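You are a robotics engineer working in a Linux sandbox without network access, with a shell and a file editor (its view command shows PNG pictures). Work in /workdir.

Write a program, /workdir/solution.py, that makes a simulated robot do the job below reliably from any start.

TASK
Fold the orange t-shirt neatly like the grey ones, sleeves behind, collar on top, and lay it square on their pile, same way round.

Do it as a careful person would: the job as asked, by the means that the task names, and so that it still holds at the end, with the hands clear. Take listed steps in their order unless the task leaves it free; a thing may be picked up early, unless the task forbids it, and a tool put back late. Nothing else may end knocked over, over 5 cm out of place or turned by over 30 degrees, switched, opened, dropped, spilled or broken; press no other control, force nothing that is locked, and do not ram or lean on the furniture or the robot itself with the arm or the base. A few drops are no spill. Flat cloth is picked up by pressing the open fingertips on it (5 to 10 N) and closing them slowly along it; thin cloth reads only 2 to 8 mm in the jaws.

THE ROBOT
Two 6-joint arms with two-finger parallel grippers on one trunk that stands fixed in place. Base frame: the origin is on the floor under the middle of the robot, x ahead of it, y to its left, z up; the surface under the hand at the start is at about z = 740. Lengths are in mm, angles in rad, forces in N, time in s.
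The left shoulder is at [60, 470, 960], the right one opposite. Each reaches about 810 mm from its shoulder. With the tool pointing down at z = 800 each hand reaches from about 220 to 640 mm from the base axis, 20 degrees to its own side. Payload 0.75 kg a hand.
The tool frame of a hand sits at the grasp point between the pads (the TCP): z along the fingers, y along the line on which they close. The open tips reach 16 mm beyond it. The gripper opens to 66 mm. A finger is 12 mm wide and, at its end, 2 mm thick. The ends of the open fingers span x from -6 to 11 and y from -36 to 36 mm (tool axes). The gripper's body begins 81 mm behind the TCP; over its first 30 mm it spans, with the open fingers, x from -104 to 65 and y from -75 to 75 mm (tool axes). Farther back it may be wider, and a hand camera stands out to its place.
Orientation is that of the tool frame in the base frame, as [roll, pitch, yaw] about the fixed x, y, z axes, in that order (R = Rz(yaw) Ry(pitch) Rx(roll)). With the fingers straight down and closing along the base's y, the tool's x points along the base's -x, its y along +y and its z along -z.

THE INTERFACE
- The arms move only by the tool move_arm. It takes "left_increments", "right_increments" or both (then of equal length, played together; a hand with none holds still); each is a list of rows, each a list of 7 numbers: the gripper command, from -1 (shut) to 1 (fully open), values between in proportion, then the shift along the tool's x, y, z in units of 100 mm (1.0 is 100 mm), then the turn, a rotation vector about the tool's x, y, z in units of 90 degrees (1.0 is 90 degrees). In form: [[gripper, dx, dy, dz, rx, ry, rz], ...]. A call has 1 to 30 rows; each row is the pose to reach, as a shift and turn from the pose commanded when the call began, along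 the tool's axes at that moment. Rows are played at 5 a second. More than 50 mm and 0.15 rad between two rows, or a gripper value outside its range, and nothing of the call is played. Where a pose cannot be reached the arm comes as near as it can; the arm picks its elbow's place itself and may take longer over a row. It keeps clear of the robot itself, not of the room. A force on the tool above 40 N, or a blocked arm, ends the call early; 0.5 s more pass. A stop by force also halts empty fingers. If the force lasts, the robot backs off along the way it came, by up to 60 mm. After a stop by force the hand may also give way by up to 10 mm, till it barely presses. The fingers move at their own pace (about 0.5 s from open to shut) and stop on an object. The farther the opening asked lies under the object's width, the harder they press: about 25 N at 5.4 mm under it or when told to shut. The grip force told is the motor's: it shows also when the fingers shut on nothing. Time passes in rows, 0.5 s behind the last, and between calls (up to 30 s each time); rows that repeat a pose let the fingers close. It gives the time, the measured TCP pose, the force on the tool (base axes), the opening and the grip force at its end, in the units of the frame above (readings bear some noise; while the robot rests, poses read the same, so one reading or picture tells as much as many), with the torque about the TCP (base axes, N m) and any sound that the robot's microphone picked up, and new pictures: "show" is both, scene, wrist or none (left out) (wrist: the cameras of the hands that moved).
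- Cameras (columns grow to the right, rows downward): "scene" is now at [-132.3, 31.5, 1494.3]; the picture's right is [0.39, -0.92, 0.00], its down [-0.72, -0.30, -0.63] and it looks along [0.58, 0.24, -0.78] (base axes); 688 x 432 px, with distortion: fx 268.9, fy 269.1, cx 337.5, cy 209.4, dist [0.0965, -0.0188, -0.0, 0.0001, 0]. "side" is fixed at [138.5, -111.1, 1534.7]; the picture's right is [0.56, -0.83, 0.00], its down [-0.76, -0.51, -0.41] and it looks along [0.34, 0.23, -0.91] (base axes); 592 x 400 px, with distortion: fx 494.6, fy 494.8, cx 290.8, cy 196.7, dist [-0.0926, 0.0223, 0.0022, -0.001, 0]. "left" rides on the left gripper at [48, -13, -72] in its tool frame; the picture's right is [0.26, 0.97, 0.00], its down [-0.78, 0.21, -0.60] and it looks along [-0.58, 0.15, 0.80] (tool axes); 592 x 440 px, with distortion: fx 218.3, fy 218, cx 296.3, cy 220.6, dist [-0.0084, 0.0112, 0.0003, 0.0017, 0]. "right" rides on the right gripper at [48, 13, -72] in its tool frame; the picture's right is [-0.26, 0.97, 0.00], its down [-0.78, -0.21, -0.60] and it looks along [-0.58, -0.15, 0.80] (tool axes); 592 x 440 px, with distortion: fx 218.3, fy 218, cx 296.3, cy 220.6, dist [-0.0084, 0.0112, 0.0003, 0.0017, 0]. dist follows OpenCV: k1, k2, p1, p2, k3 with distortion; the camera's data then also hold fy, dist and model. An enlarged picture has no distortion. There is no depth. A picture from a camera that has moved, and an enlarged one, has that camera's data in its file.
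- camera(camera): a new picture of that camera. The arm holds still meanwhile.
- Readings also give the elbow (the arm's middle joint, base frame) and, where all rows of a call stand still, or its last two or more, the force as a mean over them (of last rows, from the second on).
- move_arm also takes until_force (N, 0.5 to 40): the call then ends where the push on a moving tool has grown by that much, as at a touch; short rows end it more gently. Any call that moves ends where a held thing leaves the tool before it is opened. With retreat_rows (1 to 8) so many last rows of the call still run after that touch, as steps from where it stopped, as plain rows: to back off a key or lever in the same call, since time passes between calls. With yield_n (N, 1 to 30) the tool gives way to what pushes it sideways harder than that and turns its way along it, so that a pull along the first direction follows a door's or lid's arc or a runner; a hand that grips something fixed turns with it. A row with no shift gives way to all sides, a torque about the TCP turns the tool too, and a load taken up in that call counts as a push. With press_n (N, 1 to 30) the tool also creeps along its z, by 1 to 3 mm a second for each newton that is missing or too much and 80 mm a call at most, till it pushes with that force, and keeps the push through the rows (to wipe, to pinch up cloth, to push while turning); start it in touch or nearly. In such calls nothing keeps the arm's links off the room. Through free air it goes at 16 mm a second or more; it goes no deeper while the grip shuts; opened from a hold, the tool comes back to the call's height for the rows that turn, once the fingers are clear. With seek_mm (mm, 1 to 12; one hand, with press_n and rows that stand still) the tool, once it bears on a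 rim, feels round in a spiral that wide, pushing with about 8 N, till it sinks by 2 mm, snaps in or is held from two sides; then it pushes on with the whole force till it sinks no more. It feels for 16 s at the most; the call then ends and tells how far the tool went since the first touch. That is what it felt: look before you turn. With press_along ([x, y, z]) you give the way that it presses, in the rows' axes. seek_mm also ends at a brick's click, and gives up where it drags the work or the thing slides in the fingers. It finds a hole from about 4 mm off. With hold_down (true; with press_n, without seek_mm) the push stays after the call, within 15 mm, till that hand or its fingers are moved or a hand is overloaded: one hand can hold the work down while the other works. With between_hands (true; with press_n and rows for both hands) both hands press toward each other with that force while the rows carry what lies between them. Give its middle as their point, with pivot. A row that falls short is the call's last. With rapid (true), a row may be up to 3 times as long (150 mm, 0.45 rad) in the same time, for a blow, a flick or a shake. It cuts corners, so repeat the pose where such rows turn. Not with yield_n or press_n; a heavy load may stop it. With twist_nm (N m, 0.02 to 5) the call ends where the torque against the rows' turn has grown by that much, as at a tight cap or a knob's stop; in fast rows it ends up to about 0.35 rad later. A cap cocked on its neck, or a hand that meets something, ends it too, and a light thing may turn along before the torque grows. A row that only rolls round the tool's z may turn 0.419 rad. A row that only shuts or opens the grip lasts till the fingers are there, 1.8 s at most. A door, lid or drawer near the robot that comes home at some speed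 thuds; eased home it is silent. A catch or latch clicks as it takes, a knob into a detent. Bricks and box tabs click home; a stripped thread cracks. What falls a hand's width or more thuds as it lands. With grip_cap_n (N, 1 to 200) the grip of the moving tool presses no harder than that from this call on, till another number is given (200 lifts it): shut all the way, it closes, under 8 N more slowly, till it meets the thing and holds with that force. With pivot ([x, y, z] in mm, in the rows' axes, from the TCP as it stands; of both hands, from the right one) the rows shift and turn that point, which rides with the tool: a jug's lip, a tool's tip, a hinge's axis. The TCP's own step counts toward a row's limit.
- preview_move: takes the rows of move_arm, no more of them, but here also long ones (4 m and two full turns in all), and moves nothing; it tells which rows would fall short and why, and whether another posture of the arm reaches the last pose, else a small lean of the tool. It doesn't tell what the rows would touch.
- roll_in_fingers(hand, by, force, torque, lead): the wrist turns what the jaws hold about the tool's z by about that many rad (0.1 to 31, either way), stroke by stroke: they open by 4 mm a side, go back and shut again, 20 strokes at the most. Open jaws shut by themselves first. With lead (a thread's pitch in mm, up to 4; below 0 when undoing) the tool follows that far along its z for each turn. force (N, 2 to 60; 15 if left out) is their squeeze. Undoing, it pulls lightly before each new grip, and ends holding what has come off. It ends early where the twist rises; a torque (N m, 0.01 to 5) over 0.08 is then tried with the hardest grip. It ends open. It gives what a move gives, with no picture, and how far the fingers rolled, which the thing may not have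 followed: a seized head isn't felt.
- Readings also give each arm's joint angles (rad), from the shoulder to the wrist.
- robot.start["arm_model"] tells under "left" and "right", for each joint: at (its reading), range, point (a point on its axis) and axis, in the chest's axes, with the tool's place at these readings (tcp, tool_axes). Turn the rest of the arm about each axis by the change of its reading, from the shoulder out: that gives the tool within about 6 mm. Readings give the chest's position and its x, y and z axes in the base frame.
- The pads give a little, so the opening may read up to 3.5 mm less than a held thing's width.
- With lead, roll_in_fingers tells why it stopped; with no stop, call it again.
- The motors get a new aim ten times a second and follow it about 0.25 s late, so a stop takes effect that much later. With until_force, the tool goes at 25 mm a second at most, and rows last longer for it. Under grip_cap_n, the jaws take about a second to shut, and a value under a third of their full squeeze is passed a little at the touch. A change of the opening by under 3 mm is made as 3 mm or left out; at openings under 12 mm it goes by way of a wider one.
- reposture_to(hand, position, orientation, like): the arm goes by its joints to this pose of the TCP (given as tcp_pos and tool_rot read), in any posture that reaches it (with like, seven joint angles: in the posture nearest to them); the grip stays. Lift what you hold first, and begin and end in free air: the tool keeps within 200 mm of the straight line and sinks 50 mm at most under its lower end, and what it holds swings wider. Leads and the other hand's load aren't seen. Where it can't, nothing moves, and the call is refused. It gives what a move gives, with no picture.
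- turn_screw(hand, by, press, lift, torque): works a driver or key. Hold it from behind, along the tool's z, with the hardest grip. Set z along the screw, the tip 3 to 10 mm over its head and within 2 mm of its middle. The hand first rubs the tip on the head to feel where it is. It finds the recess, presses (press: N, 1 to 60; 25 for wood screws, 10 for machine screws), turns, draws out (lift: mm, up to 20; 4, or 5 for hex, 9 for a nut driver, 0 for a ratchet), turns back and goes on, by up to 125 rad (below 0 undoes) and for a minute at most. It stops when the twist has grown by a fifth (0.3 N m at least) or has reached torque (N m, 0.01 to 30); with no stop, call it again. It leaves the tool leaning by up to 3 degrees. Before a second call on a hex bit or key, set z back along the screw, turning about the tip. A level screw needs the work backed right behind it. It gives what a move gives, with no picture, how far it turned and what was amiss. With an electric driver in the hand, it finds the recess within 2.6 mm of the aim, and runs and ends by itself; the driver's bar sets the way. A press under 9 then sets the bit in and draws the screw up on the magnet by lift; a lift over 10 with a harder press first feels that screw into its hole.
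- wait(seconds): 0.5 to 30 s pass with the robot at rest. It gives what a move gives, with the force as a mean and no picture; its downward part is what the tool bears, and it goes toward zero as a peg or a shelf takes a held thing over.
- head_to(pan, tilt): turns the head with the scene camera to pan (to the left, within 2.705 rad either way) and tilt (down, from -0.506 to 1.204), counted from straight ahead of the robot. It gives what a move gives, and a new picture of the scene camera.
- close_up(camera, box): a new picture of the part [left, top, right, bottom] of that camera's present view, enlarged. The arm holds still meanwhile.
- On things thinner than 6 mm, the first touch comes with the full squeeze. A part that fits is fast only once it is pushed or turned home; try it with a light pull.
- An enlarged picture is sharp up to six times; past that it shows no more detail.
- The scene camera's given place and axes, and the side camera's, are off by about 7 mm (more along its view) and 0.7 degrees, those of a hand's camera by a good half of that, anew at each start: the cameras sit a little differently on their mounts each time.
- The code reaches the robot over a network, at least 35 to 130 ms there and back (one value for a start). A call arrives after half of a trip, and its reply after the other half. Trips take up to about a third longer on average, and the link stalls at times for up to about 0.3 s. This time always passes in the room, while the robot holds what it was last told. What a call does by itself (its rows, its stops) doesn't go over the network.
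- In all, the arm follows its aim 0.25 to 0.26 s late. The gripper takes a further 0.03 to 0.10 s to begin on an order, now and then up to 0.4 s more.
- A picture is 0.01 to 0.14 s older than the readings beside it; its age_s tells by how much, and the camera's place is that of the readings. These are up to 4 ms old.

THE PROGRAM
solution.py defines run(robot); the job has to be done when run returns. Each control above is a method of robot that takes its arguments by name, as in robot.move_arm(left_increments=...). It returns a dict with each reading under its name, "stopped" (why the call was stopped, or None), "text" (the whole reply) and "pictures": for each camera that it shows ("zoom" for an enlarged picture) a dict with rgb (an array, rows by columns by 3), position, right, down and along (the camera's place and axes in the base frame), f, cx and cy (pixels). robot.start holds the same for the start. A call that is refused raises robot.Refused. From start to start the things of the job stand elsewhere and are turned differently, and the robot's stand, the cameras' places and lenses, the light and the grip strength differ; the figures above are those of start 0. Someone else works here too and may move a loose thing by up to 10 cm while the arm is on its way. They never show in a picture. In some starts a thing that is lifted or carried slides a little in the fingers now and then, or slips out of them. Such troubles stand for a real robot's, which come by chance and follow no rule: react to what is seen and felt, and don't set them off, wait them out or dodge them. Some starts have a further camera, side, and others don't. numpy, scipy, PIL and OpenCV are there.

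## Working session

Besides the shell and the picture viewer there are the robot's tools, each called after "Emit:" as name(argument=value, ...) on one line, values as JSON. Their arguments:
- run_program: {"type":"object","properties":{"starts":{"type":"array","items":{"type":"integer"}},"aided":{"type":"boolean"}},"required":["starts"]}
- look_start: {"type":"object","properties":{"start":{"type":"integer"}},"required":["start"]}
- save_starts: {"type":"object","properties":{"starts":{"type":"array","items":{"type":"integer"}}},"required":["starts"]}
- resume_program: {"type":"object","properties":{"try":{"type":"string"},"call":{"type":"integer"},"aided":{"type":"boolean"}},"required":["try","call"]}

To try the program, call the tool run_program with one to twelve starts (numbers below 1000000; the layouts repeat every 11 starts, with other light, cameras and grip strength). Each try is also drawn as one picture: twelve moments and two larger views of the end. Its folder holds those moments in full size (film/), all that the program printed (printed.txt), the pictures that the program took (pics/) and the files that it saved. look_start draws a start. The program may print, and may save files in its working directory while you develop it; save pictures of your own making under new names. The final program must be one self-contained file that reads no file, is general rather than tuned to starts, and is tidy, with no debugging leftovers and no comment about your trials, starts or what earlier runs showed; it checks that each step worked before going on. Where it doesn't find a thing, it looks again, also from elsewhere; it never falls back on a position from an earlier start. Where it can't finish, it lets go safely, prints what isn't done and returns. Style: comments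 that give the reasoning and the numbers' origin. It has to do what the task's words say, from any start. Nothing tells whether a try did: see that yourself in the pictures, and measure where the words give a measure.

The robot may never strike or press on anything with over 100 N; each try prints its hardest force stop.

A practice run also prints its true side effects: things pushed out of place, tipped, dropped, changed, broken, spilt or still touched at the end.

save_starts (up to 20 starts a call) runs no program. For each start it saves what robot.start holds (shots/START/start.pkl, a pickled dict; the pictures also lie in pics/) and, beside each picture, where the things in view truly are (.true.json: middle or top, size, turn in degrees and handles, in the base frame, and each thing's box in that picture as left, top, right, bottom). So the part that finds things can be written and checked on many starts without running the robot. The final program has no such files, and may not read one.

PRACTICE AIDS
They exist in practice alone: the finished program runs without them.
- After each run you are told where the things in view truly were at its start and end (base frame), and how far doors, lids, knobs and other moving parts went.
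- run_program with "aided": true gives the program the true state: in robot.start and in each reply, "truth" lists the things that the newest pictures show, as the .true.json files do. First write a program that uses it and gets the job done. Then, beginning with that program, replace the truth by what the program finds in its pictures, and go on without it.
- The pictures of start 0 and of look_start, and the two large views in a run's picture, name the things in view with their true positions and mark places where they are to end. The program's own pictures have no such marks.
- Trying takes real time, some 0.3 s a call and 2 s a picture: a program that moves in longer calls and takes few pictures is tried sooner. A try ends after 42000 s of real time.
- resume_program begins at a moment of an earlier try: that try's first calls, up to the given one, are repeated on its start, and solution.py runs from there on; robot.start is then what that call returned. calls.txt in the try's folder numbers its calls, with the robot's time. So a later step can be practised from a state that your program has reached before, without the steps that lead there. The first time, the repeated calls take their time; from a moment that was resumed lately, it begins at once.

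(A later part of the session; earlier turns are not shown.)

```bash
cd /workdir && grep -n "The points of the outline that border" master.py && cat build.py && wc -l master.py solution.py
```

```text
346:        """The points of the outline that border on wood, and not on a hand in front of the shirt."""
import re
s='\n'.join(l for l in open('master.py').read().split('\n') if not l.endswith('#DBG'))
open('solution.py','w').write(s.rstrip()+'\n')
for i,l in enumerate(s.split('\n'),1):
    if len(l)>100: print('long',i,l)
  1194 master.py
  1148 solution.py
  2342 total
```

```bash
cd /workdir && sed -n 1,420p solution.py
```

```text
"""Fold the orange t-shirt like the grey ones and lay it on their pile.

The shirt lies on its front with the collar away from the robot. The plan:

1. Slide it away from the robot until both hands can take its hem.
2. Fold each side in, sleeve and all, which leaves a strip as wide as the grey shirts.
3. Turn the strip round on the table, so that the collar is the near end.
4. Lift the collar end and lay it over onto the hem. Now the front is up, the sleeves are
   behind it and the collar points away from the robot, as on the pile.
5. Slide this packet behind the pile, in line with it.
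6. Draw it onto the pile by the middle of its fold; only the left hand reaches there.
7. Smooth out the creases that a single grip leaves.

Each step is checked in a picture of the head camera and repeated if it has not worked.
Lengths are in mm, forces in N, angles in degrees. A heading counts from the base's x toward its y.
"""
import re
from collections import namedtuple

import cv2
import numpy as np
from scipy.ndimage import gaussian_filter1d
from scipy.spatial import cKDTree
from scipy.spatial.transform import Rotation as Rot

# The robot, from its description.
SIDE = {'left': 1, 'right': -1}
SHOULDER = {'left': np.array([60., 470, 960]), 'right': np.array([60., -470, 960])}
TIP = np.array([2.5, 0, 16.])  # the middle of the fingertips, in the tool's frame
WIDE_OPEN = 66
DOWN = Rot.from_euler('xyz', [np.pi, 0, np.pi])
TABLE = 741.  # the top and one layer of cloth; every touch is then trimmed by force
# From the arm model: the wrist lies 216 behind the fingertips, and the stretched arm holds it
# a little over 590 from the shoulder.
HAND_LENGTH, WRIST_REACH = 216., 590

# The garments, measured in the cameras' views of the table. The pattern is half the open shirt's
# outline as (from the hem, from the middle line): hem corner, armpit, cuff, shoulder, collar.
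PILE_LENGTH, PILE_WIDTH, PILE_HEIGHT = 229., 189., 42.
HALF_PATTERN = [(0, 166.5), (259, 166.5), (245, 203), (337, 260), (346, 253), (409, 138),
                (438, 66), (451, 54), (438, 30), (433, 0)]
HEM_CORNER, CUFF_CORNER, SHIRT_LENGTH = (0, 166.5), (342, 257), 451.

# The task's measures of a neat fold.
SIZE_TOLERANCE, OVERHANG_TOLERANCE = 25, 15


class GiveUp(Exception):
    """The job cannot be finished."""


class Interrupted(Exception):
    """A step went wrong, but may be begun anew after a fresh look."""


# ------------------------------------------------------------------------------------ geometry

def unit(heading):
    return np.array([np.cos(np.radians(heading)), np.sin(np.radians(heading)), 0.])


def up(z):
    return np.array([0., 0., z])


def flat(vector):
    return np.array([vector[0], vector[1], 0.])


class Frame:
    """Axes on the table: u along the heading, v to its left, z up from the top."""

    def __init__(self, origin, heading):
        self.origin, self.heading = np.array([origin[0], origin[1], TABLE]), heading
        self.u, self.v = unit(heading), unit(heading + 90)

    def __call__(self, u, v, z=0.):
        return self.origin + self.u * u + self.v * v + up(z)

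    def local(self, points):
        d = np.asarray(points)[..., :2] - self.origin[:2]
        return np.stack([d @ self.u[:2], d @ self.v[:2]], -1)


def spin(degrees):
    return Rot.from_euler('z', degrees, degrees=True)


def tilted(turn, degrees, toward):
    """The same hand, with its fingertips leaning toward a heading."""
    return Rot.from_rotvec(unit(toward - 90) * np.radians(degrees)) * turn


def pointing(yaw, tilt=0., toward=0.):
    """A hand that points down and closes across the heading yaw."""
    return tilted(spin(yaw) * DOWN, tilt, toward)


def blend(a, b, share):
    return Rot.from_rotvec((b * a.inv()).as_rotvec() * np.clip(share, 0, 1)) * a


def bearing(hand, point):
    d = np.asarray(point)[:2] - SHOULDER[hand][:2]
    return np.degrees(np.arctan2(d[1], d[0]))


def in_reach(hand, points, turn, toward=None, spare=4):
    """Lean the hand just enough for its wrist to stay within reach at all the points.

    The middle of the table is too far from both shoulders for a hand that points straight down.
    """
    points = np.atleast_2d(points)
    toward = bearing(hand, points[-1]) if toward is None else toward
    for degrees in range(62):
        leaning = tilted(turn, degrees, toward)
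        wrists = points - leaning.apply([0, 0, HAND_LENGTH])
        if np.linalg.norm(wrists - SHOULDER[hand], axis=1).max() <= WRIST_REACH - spare:
            break
    return leaning


def lowest(turn, opening):
    """How far the lowest corner of the fingertips (17 wide) lies under their middle."""
    return max(-turn.apply([x, y, 0])[2] for x in (-8.5, 8.5) for y in (-opening / 2, opening / 2))


# -------------------------------------------------------------------------------------- seeing

AREA = (60, 900, -520, 740)  # x from, x to, y from, y to: all of the table that a hand can reach
HEAD_POSES = ((0.2, 0.95), (0.45, 0.9), (0., 1.05))  # pan, tilt; the first shows shirt and pile
Box = namedtuple('Box', 'frame length width')


def project(pic, points):
    d = np.asarray(points, float) - np.asarray(pic['position'])
    depth = np.maximum(d @ np.asarray(pic['along']), 1e-3)
    x, y = (np.clip(d @ np.asarray(pic[axis]) / depth, -2, 2) for axis in ('right', 'down'))
    if pic.get('dist') is not None:
        k1, k2, p1, p2, k3 = pic['dist']
        r2 = x * x + y * y
        k = 1 + k1 * r2 + k2 * r2 ** 2 + k3 * r2 ** 3
        x, y = (x * k + 2 * p1 * x * y + p2 * (r2 + 2 * x * x),
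                y * k + p1 * (r2 + 2 * y * y) + 2 * p2 * x * y)
    return np.stack([pic['f'] * x + pic['cx'], pic.get('fy', pic['f']) * y + pic['cy']], -1)


def top_view(pic, height, area=AREA):
    """The picture as a map of the plane at this height over the table: [x, y], 1 mm a cell."""
    x, y = np.meshgrid(np.arange(*area[:2]), np.arange(*area[2:]), indexing='ij')
    at = project(pic, np.stack([x, y, np.full(x.shape, TABLE + height)], -1)).astype(np.float32)
    view = cv2.remap(np.asarray(pic['rgb'], np.float32), at[..., 0], at[..., 1], cv2.INTER_LINEAR)
    return cv2.GaussianBlur(view, (0, 0), 1.0)


def square(n):
    return np.ones((n, n), np.uint8)


def redness(view):
    """About 0.5 on the shirt and under 0.2 on the wood, in light and in shade alike."""
    return (view[..., 0] - view[..., 1]) / np.maximum(view[..., 0], 10)


def is_grey(view):
    """What has hardly half the warmth of the table's middle, whatever the camera's colour cast."""
    warmth = (view[..., 0] - view[..., 2]) / np.maximum(view[..., 0], 10)
    middle = warmth[340:740, 300:700]
    warm = middle[middle > 0.2]
    return warmth < (0.55 * np.percentile(warm, 20) if len(warm) else 0.2)


def pattern_points():
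    """The open shirt's outline as points 1 mm apart, and their normals."""
    corners = np.array(HALF_PATTERN + [(u, -v) for u, v in HALF_PATTERN[-2::-1]], float)
    points, normals = [], []
    for a, b in zip(corners, np.roll(corners, -1, 0)):
        length = np.linalg.norm(b - a)
        n = int(length)
        points.append(a + (b - a) * (np.arange(n)[:, None] + 0.5) / n)
        normals.append(np.tile([(b - a)[1] / length, -(b - a)[0] / length], (n, 1)))
    return np.vstack(points), np.vstack(normals)


PATTERN, NORMALS = pattern_points()
PATTERN_TREE = cKDTree(PATTERN)


def fit_pattern(outline, frame, side=0, with_scale=False):
    """Lay the pattern on an outline, or on one side of it, starting from a guessed frame.

    Far points count less and less, so a hidden or crumpled stretch does not pull the fit.
    Gives the frame (at the hem's middle), the scale and the share of points within 6 mm.
    """
    scale = 1.
    for step in range(50):
        at = frame.local(outline) / scale
        at = at[at[:, 1] * side > -60]
        if not len(at):
            return frame, scale, 0.
        gap, nearest = PATTERN_TREE.query(at)
        n = NORMALS[nearest]
        weight = 1 / (1 + (gap / max(3, 40 * 0.85 ** step)) ** 2)
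        columns = [n[:, 0], n[:, 1], at[:, 0] * n[:, 1] - at[:, 1] * n[:, 0]]
        if with_scale and step > 15:
            columns.append((at * n).sum(1))
        change = np.linalg.lstsq(np.stack(columns, 1) * weight[:, None],
                                 ((at - PATTERN[nearest]) * n).sum(1) * weight, rcond=None)[0]
        frame = Frame(frame(*change[:2]), frame.heading + np.degrees(change[2]))
        scale *= 1 + change[3:].sum()
    return frame, scale, (gap < 6).mean()


def spans(points, axis, stations):
    """From where to where an outline reaches along one axis, at stations on the other."""
    cuts = [points[abs(points[:, 1 - axis] - station) < 3, axis] for station in stations]
    return np.array([(cut.min(), cut.max()) for cut in cuts if len(cut)]).reshape(-1, 2)


def fit_box(outline, heading):
    """The rectangle of a folded shirt, within 45 degrees of a heading.

    Straight edges pile up in a few bins only when seen from the right angle; round corners and
    the collar never do. The sides are medians, so that a bump does not move them.
    """
    def sharpness(angle):
        at = Frame((0, 0), angle).local(outline)
        counts = [np.bincount((along - along.min()).astype(int)).astype(float) for along in at.T]
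        return sum((gaussian_filter1d(np.pad(count, 12), 3) ** 2).sum() for count in counts)

    frame = Frame(outline.mean(0), max(heading + np.arange(-45, 45, 0.5), key=sharpness))
    at = frame.local(outline)
    near, far = np.percentile(at[:, 0], [3, 97])
    right, left = np.median(spans(at, 1, np.linspace(near, far, 20)[2:-4]), axis=0)
    middle = frame((near + far) / 2, (left + right) / 2)
    return Box(Frame(middle, frame.heading), far - near, left - right)


def fit_pile(pic):
    """The frame at the middle of the top grey shirt, or None.

    The pile's near and left edges merge with the grey robot and floor, so it is found by its far
    right corner: a grey patch of its size with 30 mm of wood beyond these two edges.
    """
    grey = is_grey(top_view(pic, PILE_HEIGHT / 2 - 1)).astype(np.float32) * 2 - 1
    length, width, rim = int(PILE_LENGTH), int(PILE_WIDTH), 30
    template = np.full((length + rim, width + rim), -3., np.float32)
    template[:length, rim:] = 1
    score = cv2.matchTemplate(grey, template, cv2.TM_CCORR) / np.abs(template).sum()
    i, j = np.unravel_index(np.argmax(score), score.shape)
    far, right = i + length, j + rim
    if score[i, j] < 0.72 or far + 35 > grey.shape[0] or right < 35:
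        return None
    # Seen from the head, the far edge is that of the top shirt and the right edge the pile's foot.
    ys, xs = np.arange(right + 25, right + 165), np.arange(far - 170, far - 45)
    far_edge = far - 55 + is_grey(top_view(pic, PILE_HEIGHT - 6))[far - 55:far + 35, ys].sum(0)
    right_edge = right + 40 - is_grey(top_view(pic, 6))[xs, right - 35:right + 40].sum(1)
    corner = np.array(AREA[::2])
    heading = -np.degrees(np.polyfit(ys, far_edge, 1)[0])
    frame = Frame(corner + [far_edge.mean(), ys.mean()], heading)
    across = frame.local(corner + [xs.mean(), right_edge.mean()])[1]
    # The collar's hollow puts the far edge 13 inside the shirt's length, and the foot stands out
    # to the right, which leaves 79 from there to the middle.
    return Frame(frame(13 - PILE_LENGTH / 2, across + 79), heading)


class Eyes:
    """Finds the shirt with the head camera, and tells how far a hand is off with its own camera."""

    def __init__(self, robot):
        self.robot = robot
        self.along = np.zeros(3)  # the head camera's error along its view, from the shirt's size
        self.aside = np.zeros(3)  # its error across, from what the hand cameras see
        self.sightings = []
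        self.orange = 0.36  # the redness that parts shirt from wood, until both are measured
        self.turn_head(*HEAD_POSES[0])

    def turn_head(self, pan, tilt):
        self.whole = self.robot.head_to(pan=pan, tilt=tilt)['pictures']['scene']

    def picture(self):
        """The working area, enlarged: the whole view has only a pixel for every 3 mm of it."""
        at = project(self.whole, [(x, y, TABLE) for x in (170, 800) for y in (-380, 620)])
        low = np.maximum(at.min(0), 0)
        high = np.minimum(at.max(0), self.whole['rgb'].shape[1::-1])
        reply = self.robot.close_up(camera='scene', box=[int(a) for a in (*low, *high)])
        return reply['pictures']['zoom']

    def corrected(self, pic):
        return dict(pic, position=np.array(pic['position']) + self.along + self.aside)

    def adjust(self):
        """What all sightings of the hands have in common is the head camera's own error."""
        if self.sightings:
            self.aside = np.median(self.sightings, axis=0)

    def search(self, name, find):
        """What find() makes of a new picture. While that is None, look from other head poses."""
        for pose in (None, *HEAD_POSES[1:], HEAD_POSES[0]):
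            if pose:
                self.turn_head(*pose)
            found = find(self.picture())
            if found is not None:
                return found
        raise GiveUp(f'{name} is not to be seen')

    def is_orange(self, view):
        orange = (redness(view) > self.orange) & (view[..., 0] > 35)  # black has no hue
        return cv2.morphologyEx(orange.astype(np.uint8), cv2.MORPH_OPEN, square(3))

    def learn_colours(self):
        """Put the threshold about midway between this light's shirt and the wood around it."""
        red = redness(self.view)
        around = (cv2.dilate(self.mask, square(121)) > self.mask) & ~is_grey(self.view)
        shirt, table = np.median(red[self.mask > 0]), np.median(red[around])
        self.orange = table + 0.56 * (shirt - table)

    def find(self, pic, height):
        """The outline of the largest orange thing, taken to lie at this height, or None."""
        view = top_view(self.corrected(pic), height)
        orange = self.is_orange(view)
        contours = cv2.findContours(orange, cv2.RETR_EXTERNAL, cv2.CHAIN_APPROX_NONE)[0]
        contour = max(contours, key=cv2.contourArea, default=None)
        # Even folded, or half hidden by the hands, the shirt covers a third of the pile's area.
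        if contour is None or cv2.contourArea(contour) < PILE_LENGTH * PILE_WIDTH / 3:
            return None
        self.pic, self.height, self.view = pic, height, view
        self.mask = cv2.drawContours(np.zeros_like(orange), [contour], -1, 1, -1)
        self.outline = contour[:, 0, ::-1] + np.array(AREA[::2], float)
        return self.outline

    def is_wood(self, view):
        return ~is_grey(view) & (self.is_orange(view) == 0)

    def free_edges(self):
        """The points of the outline that border on wood, and not on a hand in front of the shirt."""
        wood = self.is_wood(self.view)
        wood &= self.view[..., 0] > 0.4 * np.median(self.view[wood][:, 0])
        i, j = (self.outline - AREA[::2]).astype(int).T
        return self.outline[cv2.blur(wood.astype(np.float32), (21, 21))[i, j] > 0.35]

    def change(self, pile):
        """The area in mm2 by which shirt and pile have been moved since the last look.

        The dark arms are in the picture now, and dimly mirror both wood and shirt. So only bright
        places count: wood where shirt or pile was, and orange where wood was.
        """
        def well_inside(mask):
            return cv2.erode(mask.astype(np.uint8), square(13)) > 0

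        view = top_view(self.corrected(self.picture()), self.height)
        was_wood, was_covered = self.is_wood(self.view), self.mask.copy()
        if pile:
            corners = [pile(u, v)[:2] - AREA[::2]
                       for u, v in ((90, 80), (90, -80), (-90, -80), (-90, 80))]
            cv2.fillConvexPoly(was_covered, np.int32(corners)[:, ::-1].copy(), 1)
        changed = self.is_wood(view) & well_inside(was_covered)
        changed |= (self.is_orange(view) > 0) & well_inside(was_wood)
        changed &= view[..., 0] > 0.55 * np.median(self.view[was_wood][:, 0])
        return int(cv2.morphologyEx(changed.astype(np.uint8), cv2.MORPH_OPEN, square(5)).sum())

    def astray(self, tip, box):
        """How far left of its reading the head camera sees a fingertip above the folded shirt.

        Against the plain band of cloth between the fold and the print, 50 wide, the dark finger
        slants down to the right. So its rightmost point there is a corner of its tip.
        """
        pic = self.corrected(self.picture())
        view, cloth = top_view(pic, self.height), np.median(self.view[self.mask > 0][:, 0])
        finger = (self.is_orange(view) == 0) & (view[..., 0] < 0.45 * cloth)
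        finger = cv2.morphologyEx(finger * cv2.erode(self.mask, square(5)), cv2.MORPH_OPEN,
                                  square(3))
        hidden = np.argwhere(finger) + AREA[::2]
        hidden = hidden[box.frame.local(hidden)[:, 0] < 50 - box.length / 2]
        # Follow the lines of sight from the cloth back up to the height of the tip.
        camera = pic['position']
        share = (camera[2] - tip[2]) / (camera[2] - TABLE - self.height)
        left = (camera[:2] + (hidden - camera[:2]) * share - tip[:2]) @ box.frame.v[:2]
        left = np.sort(left[left > -25])
        # The fourth point is safe from specks, but lies about 3 inside the blurred tip. Camera and
        # arm together are not more than 15 off.
        return np.clip(left[3] - 3, -15, 15) if len(left) > 20 else 0

    def offset(self, hand, point, height, otherwise):
        """How far the cloth around a point lies from where the head camera put it, for this hand.

        Hand and hand camera share the arm's error, so aiming at point + offset cancels it.
        """
        pic = self.robot.camera(camera=hand)['pictures'][hand]
        radius, reach = 60, 32  # the patch that is compared, and the largest error looked for
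        x, y = np.round(point[:2]).astype(int)
        view = top_view(pic, height, (x - radius, x + radius, y - radius, y + radius))
        red, green, blue = view.transpose(2, 0, 1)
        # The hand shades this patch, so go by hue, and leave out the dark, colourless fingers.
        hue = (green - blue) / np.maximum(red - blue, 8)
        usable = (red > 0.42 * np.percentile(red, 92)) & (red - blue > 0.15 * red)
        usable = cv2.erode(usable.astype(np.uint8), square(3)) > 0
        if usable.sum() < 1500:
            return otherwise
        cloth, wood = np.percentile(hue[usable], [6, 94])
        if wood - cloth < 0.15:  # they differ by about 0.36, so there is no edge in view
            return otherwise
        seen = np.where(hue < cloth + 0.45 * min(wood - cloth, 0.36), 1, -1) * usable
        i, j, n = x - AREA[0], y - AREA[2], radius + reach
        expected = np.pad(self.mask, n)[i:i + 2 * n, j:j + 2 * n].astype(np.float32) * 2 - 1
        score = cv2.matchTemplate(expected, seen.astype(np.float32), cv2.TM_CCORR)
        # Along a straight edge all shifts fit alike; a small cost on distance picks the least.
        steps = np.arange(-reach, reach + 1)
        a, b = np.unravel_index(np.argmax(score - 6 * np.hypot(steps[:, None], steps)), score.shape)
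        if score[a, b] < 0.7 * usable.sum():
            return otherwise
        return np.array([-steps[a], -steps[b], 0.])


# -------------------------------------------------------------------------------------- moving

# A waypoint of the fingertips, reached in at least so many rows. What is None stays as it was.
Way = namedtuple('Way', 'point turn opening rows', defaults=(None, None, None, 1))
# Here the hands hide neither shirt nor pile from the head.
PARKED = {'left': Way(np.array([330., 540, 1000]), DOWN, WIDE_OPEN),
```

```bash
cd /workdir && sed -n 420,800p solution.py
```

```text
PARKED = {'left': Way(np.array([330., 540, 1000]), DOWN, WIDE_OPEN),
          'right': Way(np.array([330., -440, 1000]), DOWN, WIDE_OPEN)}
# Under the limits of move_arm (50 mm and 0.15 rad a row, 30 rows a call).
ROW_LENGTH, ROW_TURN, ROWS = 45, 0.14, 30
STIFFNESS = 1.4  # N for each mm that the soft arm is told to go beyond what it touches


class Arms:
    """Moves the fingertips along waypoints in the base frame."""

    def __init__(self, robot):
        self.robot, self.last = robot, robot.start
        self.aim = {hand: Way(*self.measured(hand), WIDE_OPEN) for hand in SIDE}

    def measured(self, hand):
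        turn = Rot.from_euler('xyz', self.last[hand + '_tool_rot'])
        return np.array(self.last[hand + '_tcp_pos'], float) + turn.apply(TIP), turn

    def at(self, hand):
        return self.aim[hand].point

    def push(self, hand):
        return (self.last.get(hand + '_mean force') or self.last[hand + '_wrist_force'])[2]

    def holds(self, hand, least=0.4):
        return self.last[hand + '_width'] > least  # empty jaws read 0

    def rows(self, ways, step):
        """Cut the hands' waypoints into rows, so that both pass each waypoint together."""
        rows = {hand: [self.aim[hand]] for hand in ways}
        for stage in zip(*ways.values()):
            legs, count = {}, max(way.rows for way in stage)
            for hand, way in zip(ways, stage):
                a = rows[hand][-1]
                b = Way(*(old if new is None else new for old, new in zip(a, way)))
                b = b._replace(turn=in_reach(hand, b.point, b.turn, spare=0))
                legs[hand] = a, b
                count = max(count, int(np.ceil(np.linalg.norm(b.point - a.point) / step)),
                            int(np.ceil((b.turn * a.turn.inv()).magnitude() / ROW_TURN)))
            for hand, (a, b) in legs.items():
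                rows[hand] += [Way(a.point + (b.point - a.point) * share,
                                   blend(a.turn, b.turn, share),
                                   a.opening + (b.opening - a.opening) * share)
                               for share in np.arange(1, count + 1) / count]
        return {hand: poses[1:] for hand, poses in rows.items()}

    def move(self, ways, step=ROW_LENGTH):
        rows = self.rows(ways, step)
        for _ in range(12):
            done = self.play({hand: poses[:ROWS] for hand, poses in rows.items()})
            rows = self.rows({hand: poses[done:] for hand, poses in rows.items()}, ROW_LENGTH)
            if not any(rows.values()):
                return
        raise Interrupted('an arm cannot follow its path')

    def play(self, rows):
        """One call of move_arm. Gives the number of rows that were played."""
        increments = {}
        for hand, poses in rows.items():
            start = self.aim[hand]
            back, tcp = start.turn.inv(), start.point - start.turn.apply(TIP)
            increments[hand + '_increments'] = [
                [float(np.clip(2 * pose.opening / WIDE_OPEN - 1, -1, 1)),
                 *(back.apply(pose.point - pose.turn.apply(TIP) - tcp) / 100).tolist(),
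                 *((back * pose.turn).as_rotvec() / (np.pi / 2)).tolist()] for pose in poses]
        self.last = self.robot.move_arm(**increments)
        # A row that falls short ends the call; the path then goes on from where that arm got to.
        short = {hand: re.search(hand + r' hand out of reach.*?row (\d+)', self.last['text'])
                 for hand in rows}
        if self.last['stopped'] and not any(short.values()):
            for hand in SIDE:
                opening = rows[hand][0].opening if hand in rows else self.aim[hand].opening
                self.aim[hand] = Way(*self.measured(hand), opening)
            raise Interrupted(self.last['stopped'])
        done = min([len(poses)] + [int(match[1]) for match in short.values() if match])
        for hand, poses in rows.items():
            pose = poses[done - 1]
            self.aim[hand] = Way(*self.measured(hand), pose.opening) if short[hand] else pose
        return done

    def rise(self, hands):
        """Straight up till the cloth is free, then toward the shoulder, where there is reach."""
        self.move({hand: [Way(self.at(hand) + up(35), rows=2),
                          Way(self.at(hand) + up(100) - 40 * unit(bearing(hand, self.at(hand))))]
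                   for hand in hands})

    def park(self):
        away = {hand: [way] for hand, way in PARKED.items()
                if np.linalg.norm(self.at(hand) - way.point) > 30}
        if away:
            self.move(away)

    def trim(self, hands, force, rounds=4):
        """Go up or down in small steps till the push is right, within the joints' friction."""
        for _ in range(rounds):
            deeper = {hand: np.clip((force - self.push(hand)) / STIFFNESS, -4, 5)
                      for hand in hands if abs(force - self.push(hand)) > 2.5}
            if not deeper:
                return
            self.move({hand: [Way(self.at(hand) - up(d)), Way(rows=2)]
                       for hand, d in deeper.items()})

    def press(self, points, force):
        self.move({hand: [Way(point + up(7)), Way(point, rows=2), Way(rows=2)]
                   for hand, point in points.items()})
        self.trim(points, force)

    def release(self, sweeps, opening=22):
        """Open a little, and sweep along the given legs before rising.

        One finger lies under the cloth. Going straight up it would lift the edge again; sweeping
        draws it out and lays the pinched edge flat.
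        """
        ways = {}
        for hand, legs in sweeps.items():
            point, back = self.at(hand) + up(1), self.aim[hand].turn.apply([0, 0, -1.])
            ways[hand] = [Way(point, None, opening, 2)]
            for leg in legs:
                point = point + leg
                ways[hand].append(Way(point, rows=2))
            ways[hand] += [Way(), Way(point + up(35) + 20 * back, rows=2),
                           Way(point + up(90) + 70 * back)]
        self.move(ways)

    def let_go(self):
        """Open the hands that are at work, and lift them clear."""
        busy = [hand for hand in SIDE if self.at(hand)[2] < PARKED[hand].point[2] - 30]
        if busy:
            self.move({hand: [Way(self.at(hand) + up(6), None, max(30, self.aim[hand].opening), 3)]
                       for hand in busy})
            self.rise(busy)


# ------------------------------------------------------------------------------ handling cloth

Spot = namedtuple('Spot', 'point turn opening')
# A pinch of an edge: a point of it, the way out of the cloth, the hand, how much cloth to take.
Grip = namedtuple('Grip', 'edge out turn depth')


class Hands:
    """Presses on cloth, pinches it and carries it."""

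    def __init__(self, arms, eyes):
        self.arms, self.eyes = arms, eyes
        self.pile = None  # watched together with the shirt, once it is known

    def hover(self, spots, thick, check=True):
        """Come down to 18 over the cloth, and make sure that it still lies there."""
        tops = {hand: spot.point + up(thick + lowest(spot.turn, spot.opening))
                for hand, spot in spots.items()}
        self.arms.move({hand: [Way(tops[hand] + up(70), spot.turn, spot.opening),
                               Way(tops[hand] + up(18), rows=3)] for hand, spot in spots.items()})
        # 600 mm2 is a band 3 wide along an edge of the folded shirt: more than a picture's noise.
        if check and self.eyes.change(self.pile) > 600:
            raise Interrupted('something was moved while the hands were on their way')

    def touch(self, offsets, thick, force):
        """From hovering, press on the cloth, each hand shifted by its offset."""
        arms = self.arms
        # The soft joints rest some millimetres off. Friction makes part of that random, so only
        # 0.6 of it is made good.
        above = {hand: arms.at(hand) + 0.6 * (arms.at(hand) - arms.measured(hand)[0]) + offset
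                 for hand, offset in offsets.items()}
        # The joints stick in small sideways moves; coming down anew from higher up frees them.
        anew = {hand: [Way(arms.at(hand) + up(30)), Way(point + up(40), rows=2), Way(point, rows=2)]
                for hand, point in above.items() if np.linalg.norm(flat(point - arms.at(hand))) > 6}
        if anew:
            arms.move(anew)
        # 18 to the cloth, 4 more for the push, and layers give by 0.7 of their thickness.
        arms.press({hand: point - up(22 + 0.7 * thick) for hand, point in above.items()}, force)

    def press_on(self, spots, force, thick=0):
        self.hover(spots, thick)
        self.touch({hand: np.zeros(3) for hand in spots}, thick, force)

    def press_by_sight(self, spots, force, thick, check, only):
        """Press on the spots, guided by the hand cameras. Gives each hand's offset.

        With `only`, the offset counts in that direction alone: a straight edge tells no other.
        """
        arms, eyes = self.arms, self.eyes
        offsets = {hand: np.zeros(3) for hand in spots}

        def sight(hand, height):
            offset = eyes.offset(hand, spots[hand].point, height, offsets[hand])
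            offsets[hand] = offset if only is None else only * (only @ offset)

        def miss(hand):
            # In touch, the fingertips mark the cloth's true height, which makes this look exact.
            tips, spot = arms.measured(hand)[0], spots[hand]
            sight(hand, tips[2] - TABLE - lowest(spot.turn, spot.opening) + 3)
            return flat(spot.point + offsets[hand] - tips)

        self.hover(spots, thick, check)
        for hand, spot in spots.items():
            sight(hand, spot.point[2] - TABLE + 2 + thick / 3)
        self.touch(offsets, thick, force)
        misses = {hand: miss(hand) for hand in spots}
        # The outer finger lands about 14 off the cloth, so a miss of up to 8 does no harm.
        again = {hand: arms.at(hand) + m for hand, m in misses.items() if np.linalg.norm(m) > 8}
        if again:
            clear = up(45 + thick)
            arms.move({hand: [Way(arms.at(hand) + clear, rows=2), Way(), Way(point + clear),
                              Way(point + up(20))] for hand, point in again.items()})
            arms.press(again, force)
            for hand in again:
                miss(hand)
        if only is None:
            eyes.sightings += [eyes.aside + offset for offset in offsets.values()]
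        return offsets

    def pinch(self, grips, force=8, thick=0, only=None, ease=0):
        """Pinch edges and lift them a little. Gives for each hand (the point held, its offset).

        One finger presses on the cloth and stays there, so the shirt does not move. The other
        lands beside it and scoops up the edge with all its layers. The force lies in the 5 to 10 N
        that the task names; the hand rises by `ease` as it shuts.
        """
        arms, held = self.arms, {}
        for attempt in range(3):
            todo = {hand: grip for hand, grip in grips.items() if hand not in held}
            spots, half_gap = {}, {}
            for hand, grip in todo.items():
                depth = grip.depth + 6 * attempt  # after a miss, take more cloth
                level = np.linalg.norm(flat(grip.turn.apply([0, 1, 0])))
                opening = min(WIDE_OPEN, (depth + 14 + thick / 2) / level)
                half_gap[hand] = opening * level / 2
                depth = min(depth, 2 * half_gap[hand] - 11)
                middle = grip.edge + grip.out * (half_gap[hand] - depth)
                spots[hand] = Spot(middle, grip.turn, opening)
            offsets = self.press_by_sight(spots, force, thick, attempt == 0, only)
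            ways, taken = {}, {}
            for hand, grip in todo.items():
                wide = spots[hand].opening
                inner = arms.measured(hand)[0] - grip.out * half_gap[hand] - offsets[hand]
                taken[hand] = flat(inner) + up(grip.edge[2]), offsets[hand]
                sink = lowest(grip.turn, wide) - lowest(grip.turn, 0) - ease
                shift = -grip.out * (half_gap[hand] + 3) - up(sink)  # 3 for the arm's trailing
                shut = arms.at(hand) + shift
                # Below 12 the jaws take no steps, so they go from 13 to shut in one row.
                ways[hand] = [Way(shut - shift * 13 / wide, None, 13, 4), Way(shut, None, 0),
                              Way(shut + up(3), rows=3), Way(shut + up(34 + thick / 2), rows=3),
                              Way()]
            arms.move(ways)
            # A shirt has a front and a back, which read 2 or more together. One of them alone
            # reads under 1, and would be pulled away from the other.
            held.update({hand: taken[hand] for hand in todo if arms.holds(hand, 1.1)})
            empty = [hand for hand in todo if hand not in held]
            if not empty:
                return held
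            arms.move({hand: [Way(arms.at(hand) - up(14))] for hand in empty})
            arms.release({hand: [grips[hand].out * 20] for hand in empty}, opening=30)
        raise Interrupted('the cloth does not come up in the fingers')

    def carry(self, ways, step, or_back=False):
        """Move what is held. With or_back, a hand that is left alone with it takes it back."""
        arms = self.arms
        back = {hand: [*path[::-1], arms.aim[hand]] for hand, path in ways.items()}
        arms.move(ways, step)
        holding = [arms.holds(hand) for hand in ways]
        if not all(holding):
            if or_back and any(holding):
                arms.move(back, step)
            raise Interrupted('the cloth slipped out of the fingers')


# ------------------------------------------------------------------------------------- the job

class Job:
    def __init__(self, robot):
        self.arms, self.eyes = Arms(robot), Eyes(robot)
        self.hands = Hands(self.arms, self.eyes)
        self.shirt = None  # the frame of the shirt, till it is folded in half
        self.first = None  # the side that is folded first: 1 left, -1 right
        self.strip = self.packet = self.pile = None

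    def do(self):
        self.find_shirt()
        self.until('slide the shirt within reach', self.lies_ready, self.slide)
        for side in (self.first, -self.first):
            self.until('fold a side in',
                       lambda: self.side_is_folded(side), lambda: self.fold_side(side))
        self.until('turn the strip round', self.is_turned, self.turn_strip)
        self.until('fold the collar end over', self.is_halved, self.fold_over)
        self.until('lay the shirt on the pile', self.is_on_pile, self.put_on_pile)
        self.smooth()
        self.inspect()

    def until(self, aim, is_done, act, tries=3):
        for attempt in range(tries + 1):
            if is_done():
                return
            if attempt == tries:
                raise GiveUp(f'could not {aim}')
            try:
                act()
            except Interrupted as reason:
                print(f'While trying to {aim}: {reason}.')
                self.arms.let_go()

    def look(self, height):
        """The shirt's outline with the hands out of the way; height is half its thickness."""
        self.arms.park()
        self.eyes.adjust()
        return self.eyes.search('the orange shirt', lambda pic: self.eyes.find(pic, height))

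    # Step 1: within reach

    def find_shirt(self):
        eyes = self.eyes

        def open_shirt(pic):
            if eyes.find(pic, 3) is None:
                return None
            eyes.learn_colours()
            if eyes.find(pic, 3) is None:
                return None
            # The robot's deck may hide the hem, so the first guess goes by the collar.
            low, high = eyes.outline.min(0), eyes.outline.max(0)
            guess = Frame((high[0] - SHIRT_LENGTH, (low[1] + high[1]) / 2), 0)
            frame, scale, share = fit_pattern(eyes.outline, guess, with_scale=True)
            return (frame, scale) if share > 0.5 else None

        self.arms.park()
        frame, scale = eyes.search('an open orange shirt', open_shirt)
        # A shirt that looks too large is nearer to the camera than the camera's data say.
        to_camera = np.array(eyes.pic['position']) - frame(SHIRT_LENGTH / 2 * scale, 0)
        eyes.along = to_camera * (1 / scale - 1)
        self.shirt = frame

    def lies_ready(self):
        self.shirt = fit_pattern(self.look(3), self.shirt)[0]
        # The far hand has to reach across to the hem, so begin with the side nearer the middle.
        self.first = 1 if self.shirt(170, 0)[1] < 0 else -1
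        # The deck ends at x = 180, and a leaning gripper's body needs about 95 in front of it.
        return self.hem_distance() > 274

    def hem_distance(self):
        return self.shirt(0, self.first * HEM_CORNER[1])[0]

    def slide(self):
        """Press near both shoulders and go ahead: cloth stays flat when it is pulled."""
        arms, shirt = self.arms, self.shirt
        travel = shirt.u * max(25, 292 - self.hem_distance())
        spots = {}
        for hand, side in SIDE.items():
            # From the shoulder outward and back, till the whole way lies in the fingertips' reach.
            for u, v in ((362, 128), (355, 160), (345, 190), (325, 215), (290, 195), (250, 140),
                         (200, 140)):
                start = shirt(u, side * v)
                if np.linalg.norm(flat(start + travel - SHOULDER[hand])) < 705:
                    break
            turn = in_reach(hand, [start + travel, start], pointing(bearing(hand, start)), spare=12)
            spots[hand] = Spot(start, turn, 50)
        self.hands.press_on(spots, 6)
        self.shirt = Frame(shirt.origin + travel, shirt.heading)
        trailing = 5 * shirt.u
        arms.move({hand: [Way(arms.at(hand) + travel + trailing), Way()] for hand in SIDE}, step=12)
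        arms.rise(SIDE)

    # Step 2: the sides

    def side_is_folded(self, side):
        outline = self.look(3)
        box = fit_box(outline, self.shirt.heading)
        # With both sides in, nothing is left to fit the pattern to. One open hem corner would
        # make the strip 260 wide.
        if np.ptp(box.frame.local(outline)[:, 1]) < 245:
            return True
        self.shirt, _, share = fit_pattern(outline, self.shirt, side=-self.first)
        if share < 0.4:
            raise GiveUp('the shirt no longer lies flat')
        # A folded side ends about 95 from the middle line, an open hem corner at 166.
        return (self.shirt.local(outline)[:, 1] * side).max() < 140

    def corner(self, near, out):
        """A corner of the pattern, moved out or in to where the cloth really ends."""
        beside = self.eyes.outline - near[:2]
        beside = beside[np.linalg.norm(beside, axis=1) < 45]
        return near + out * ((beside @ out[:2]).max() + 2) if len(beside) else near
```

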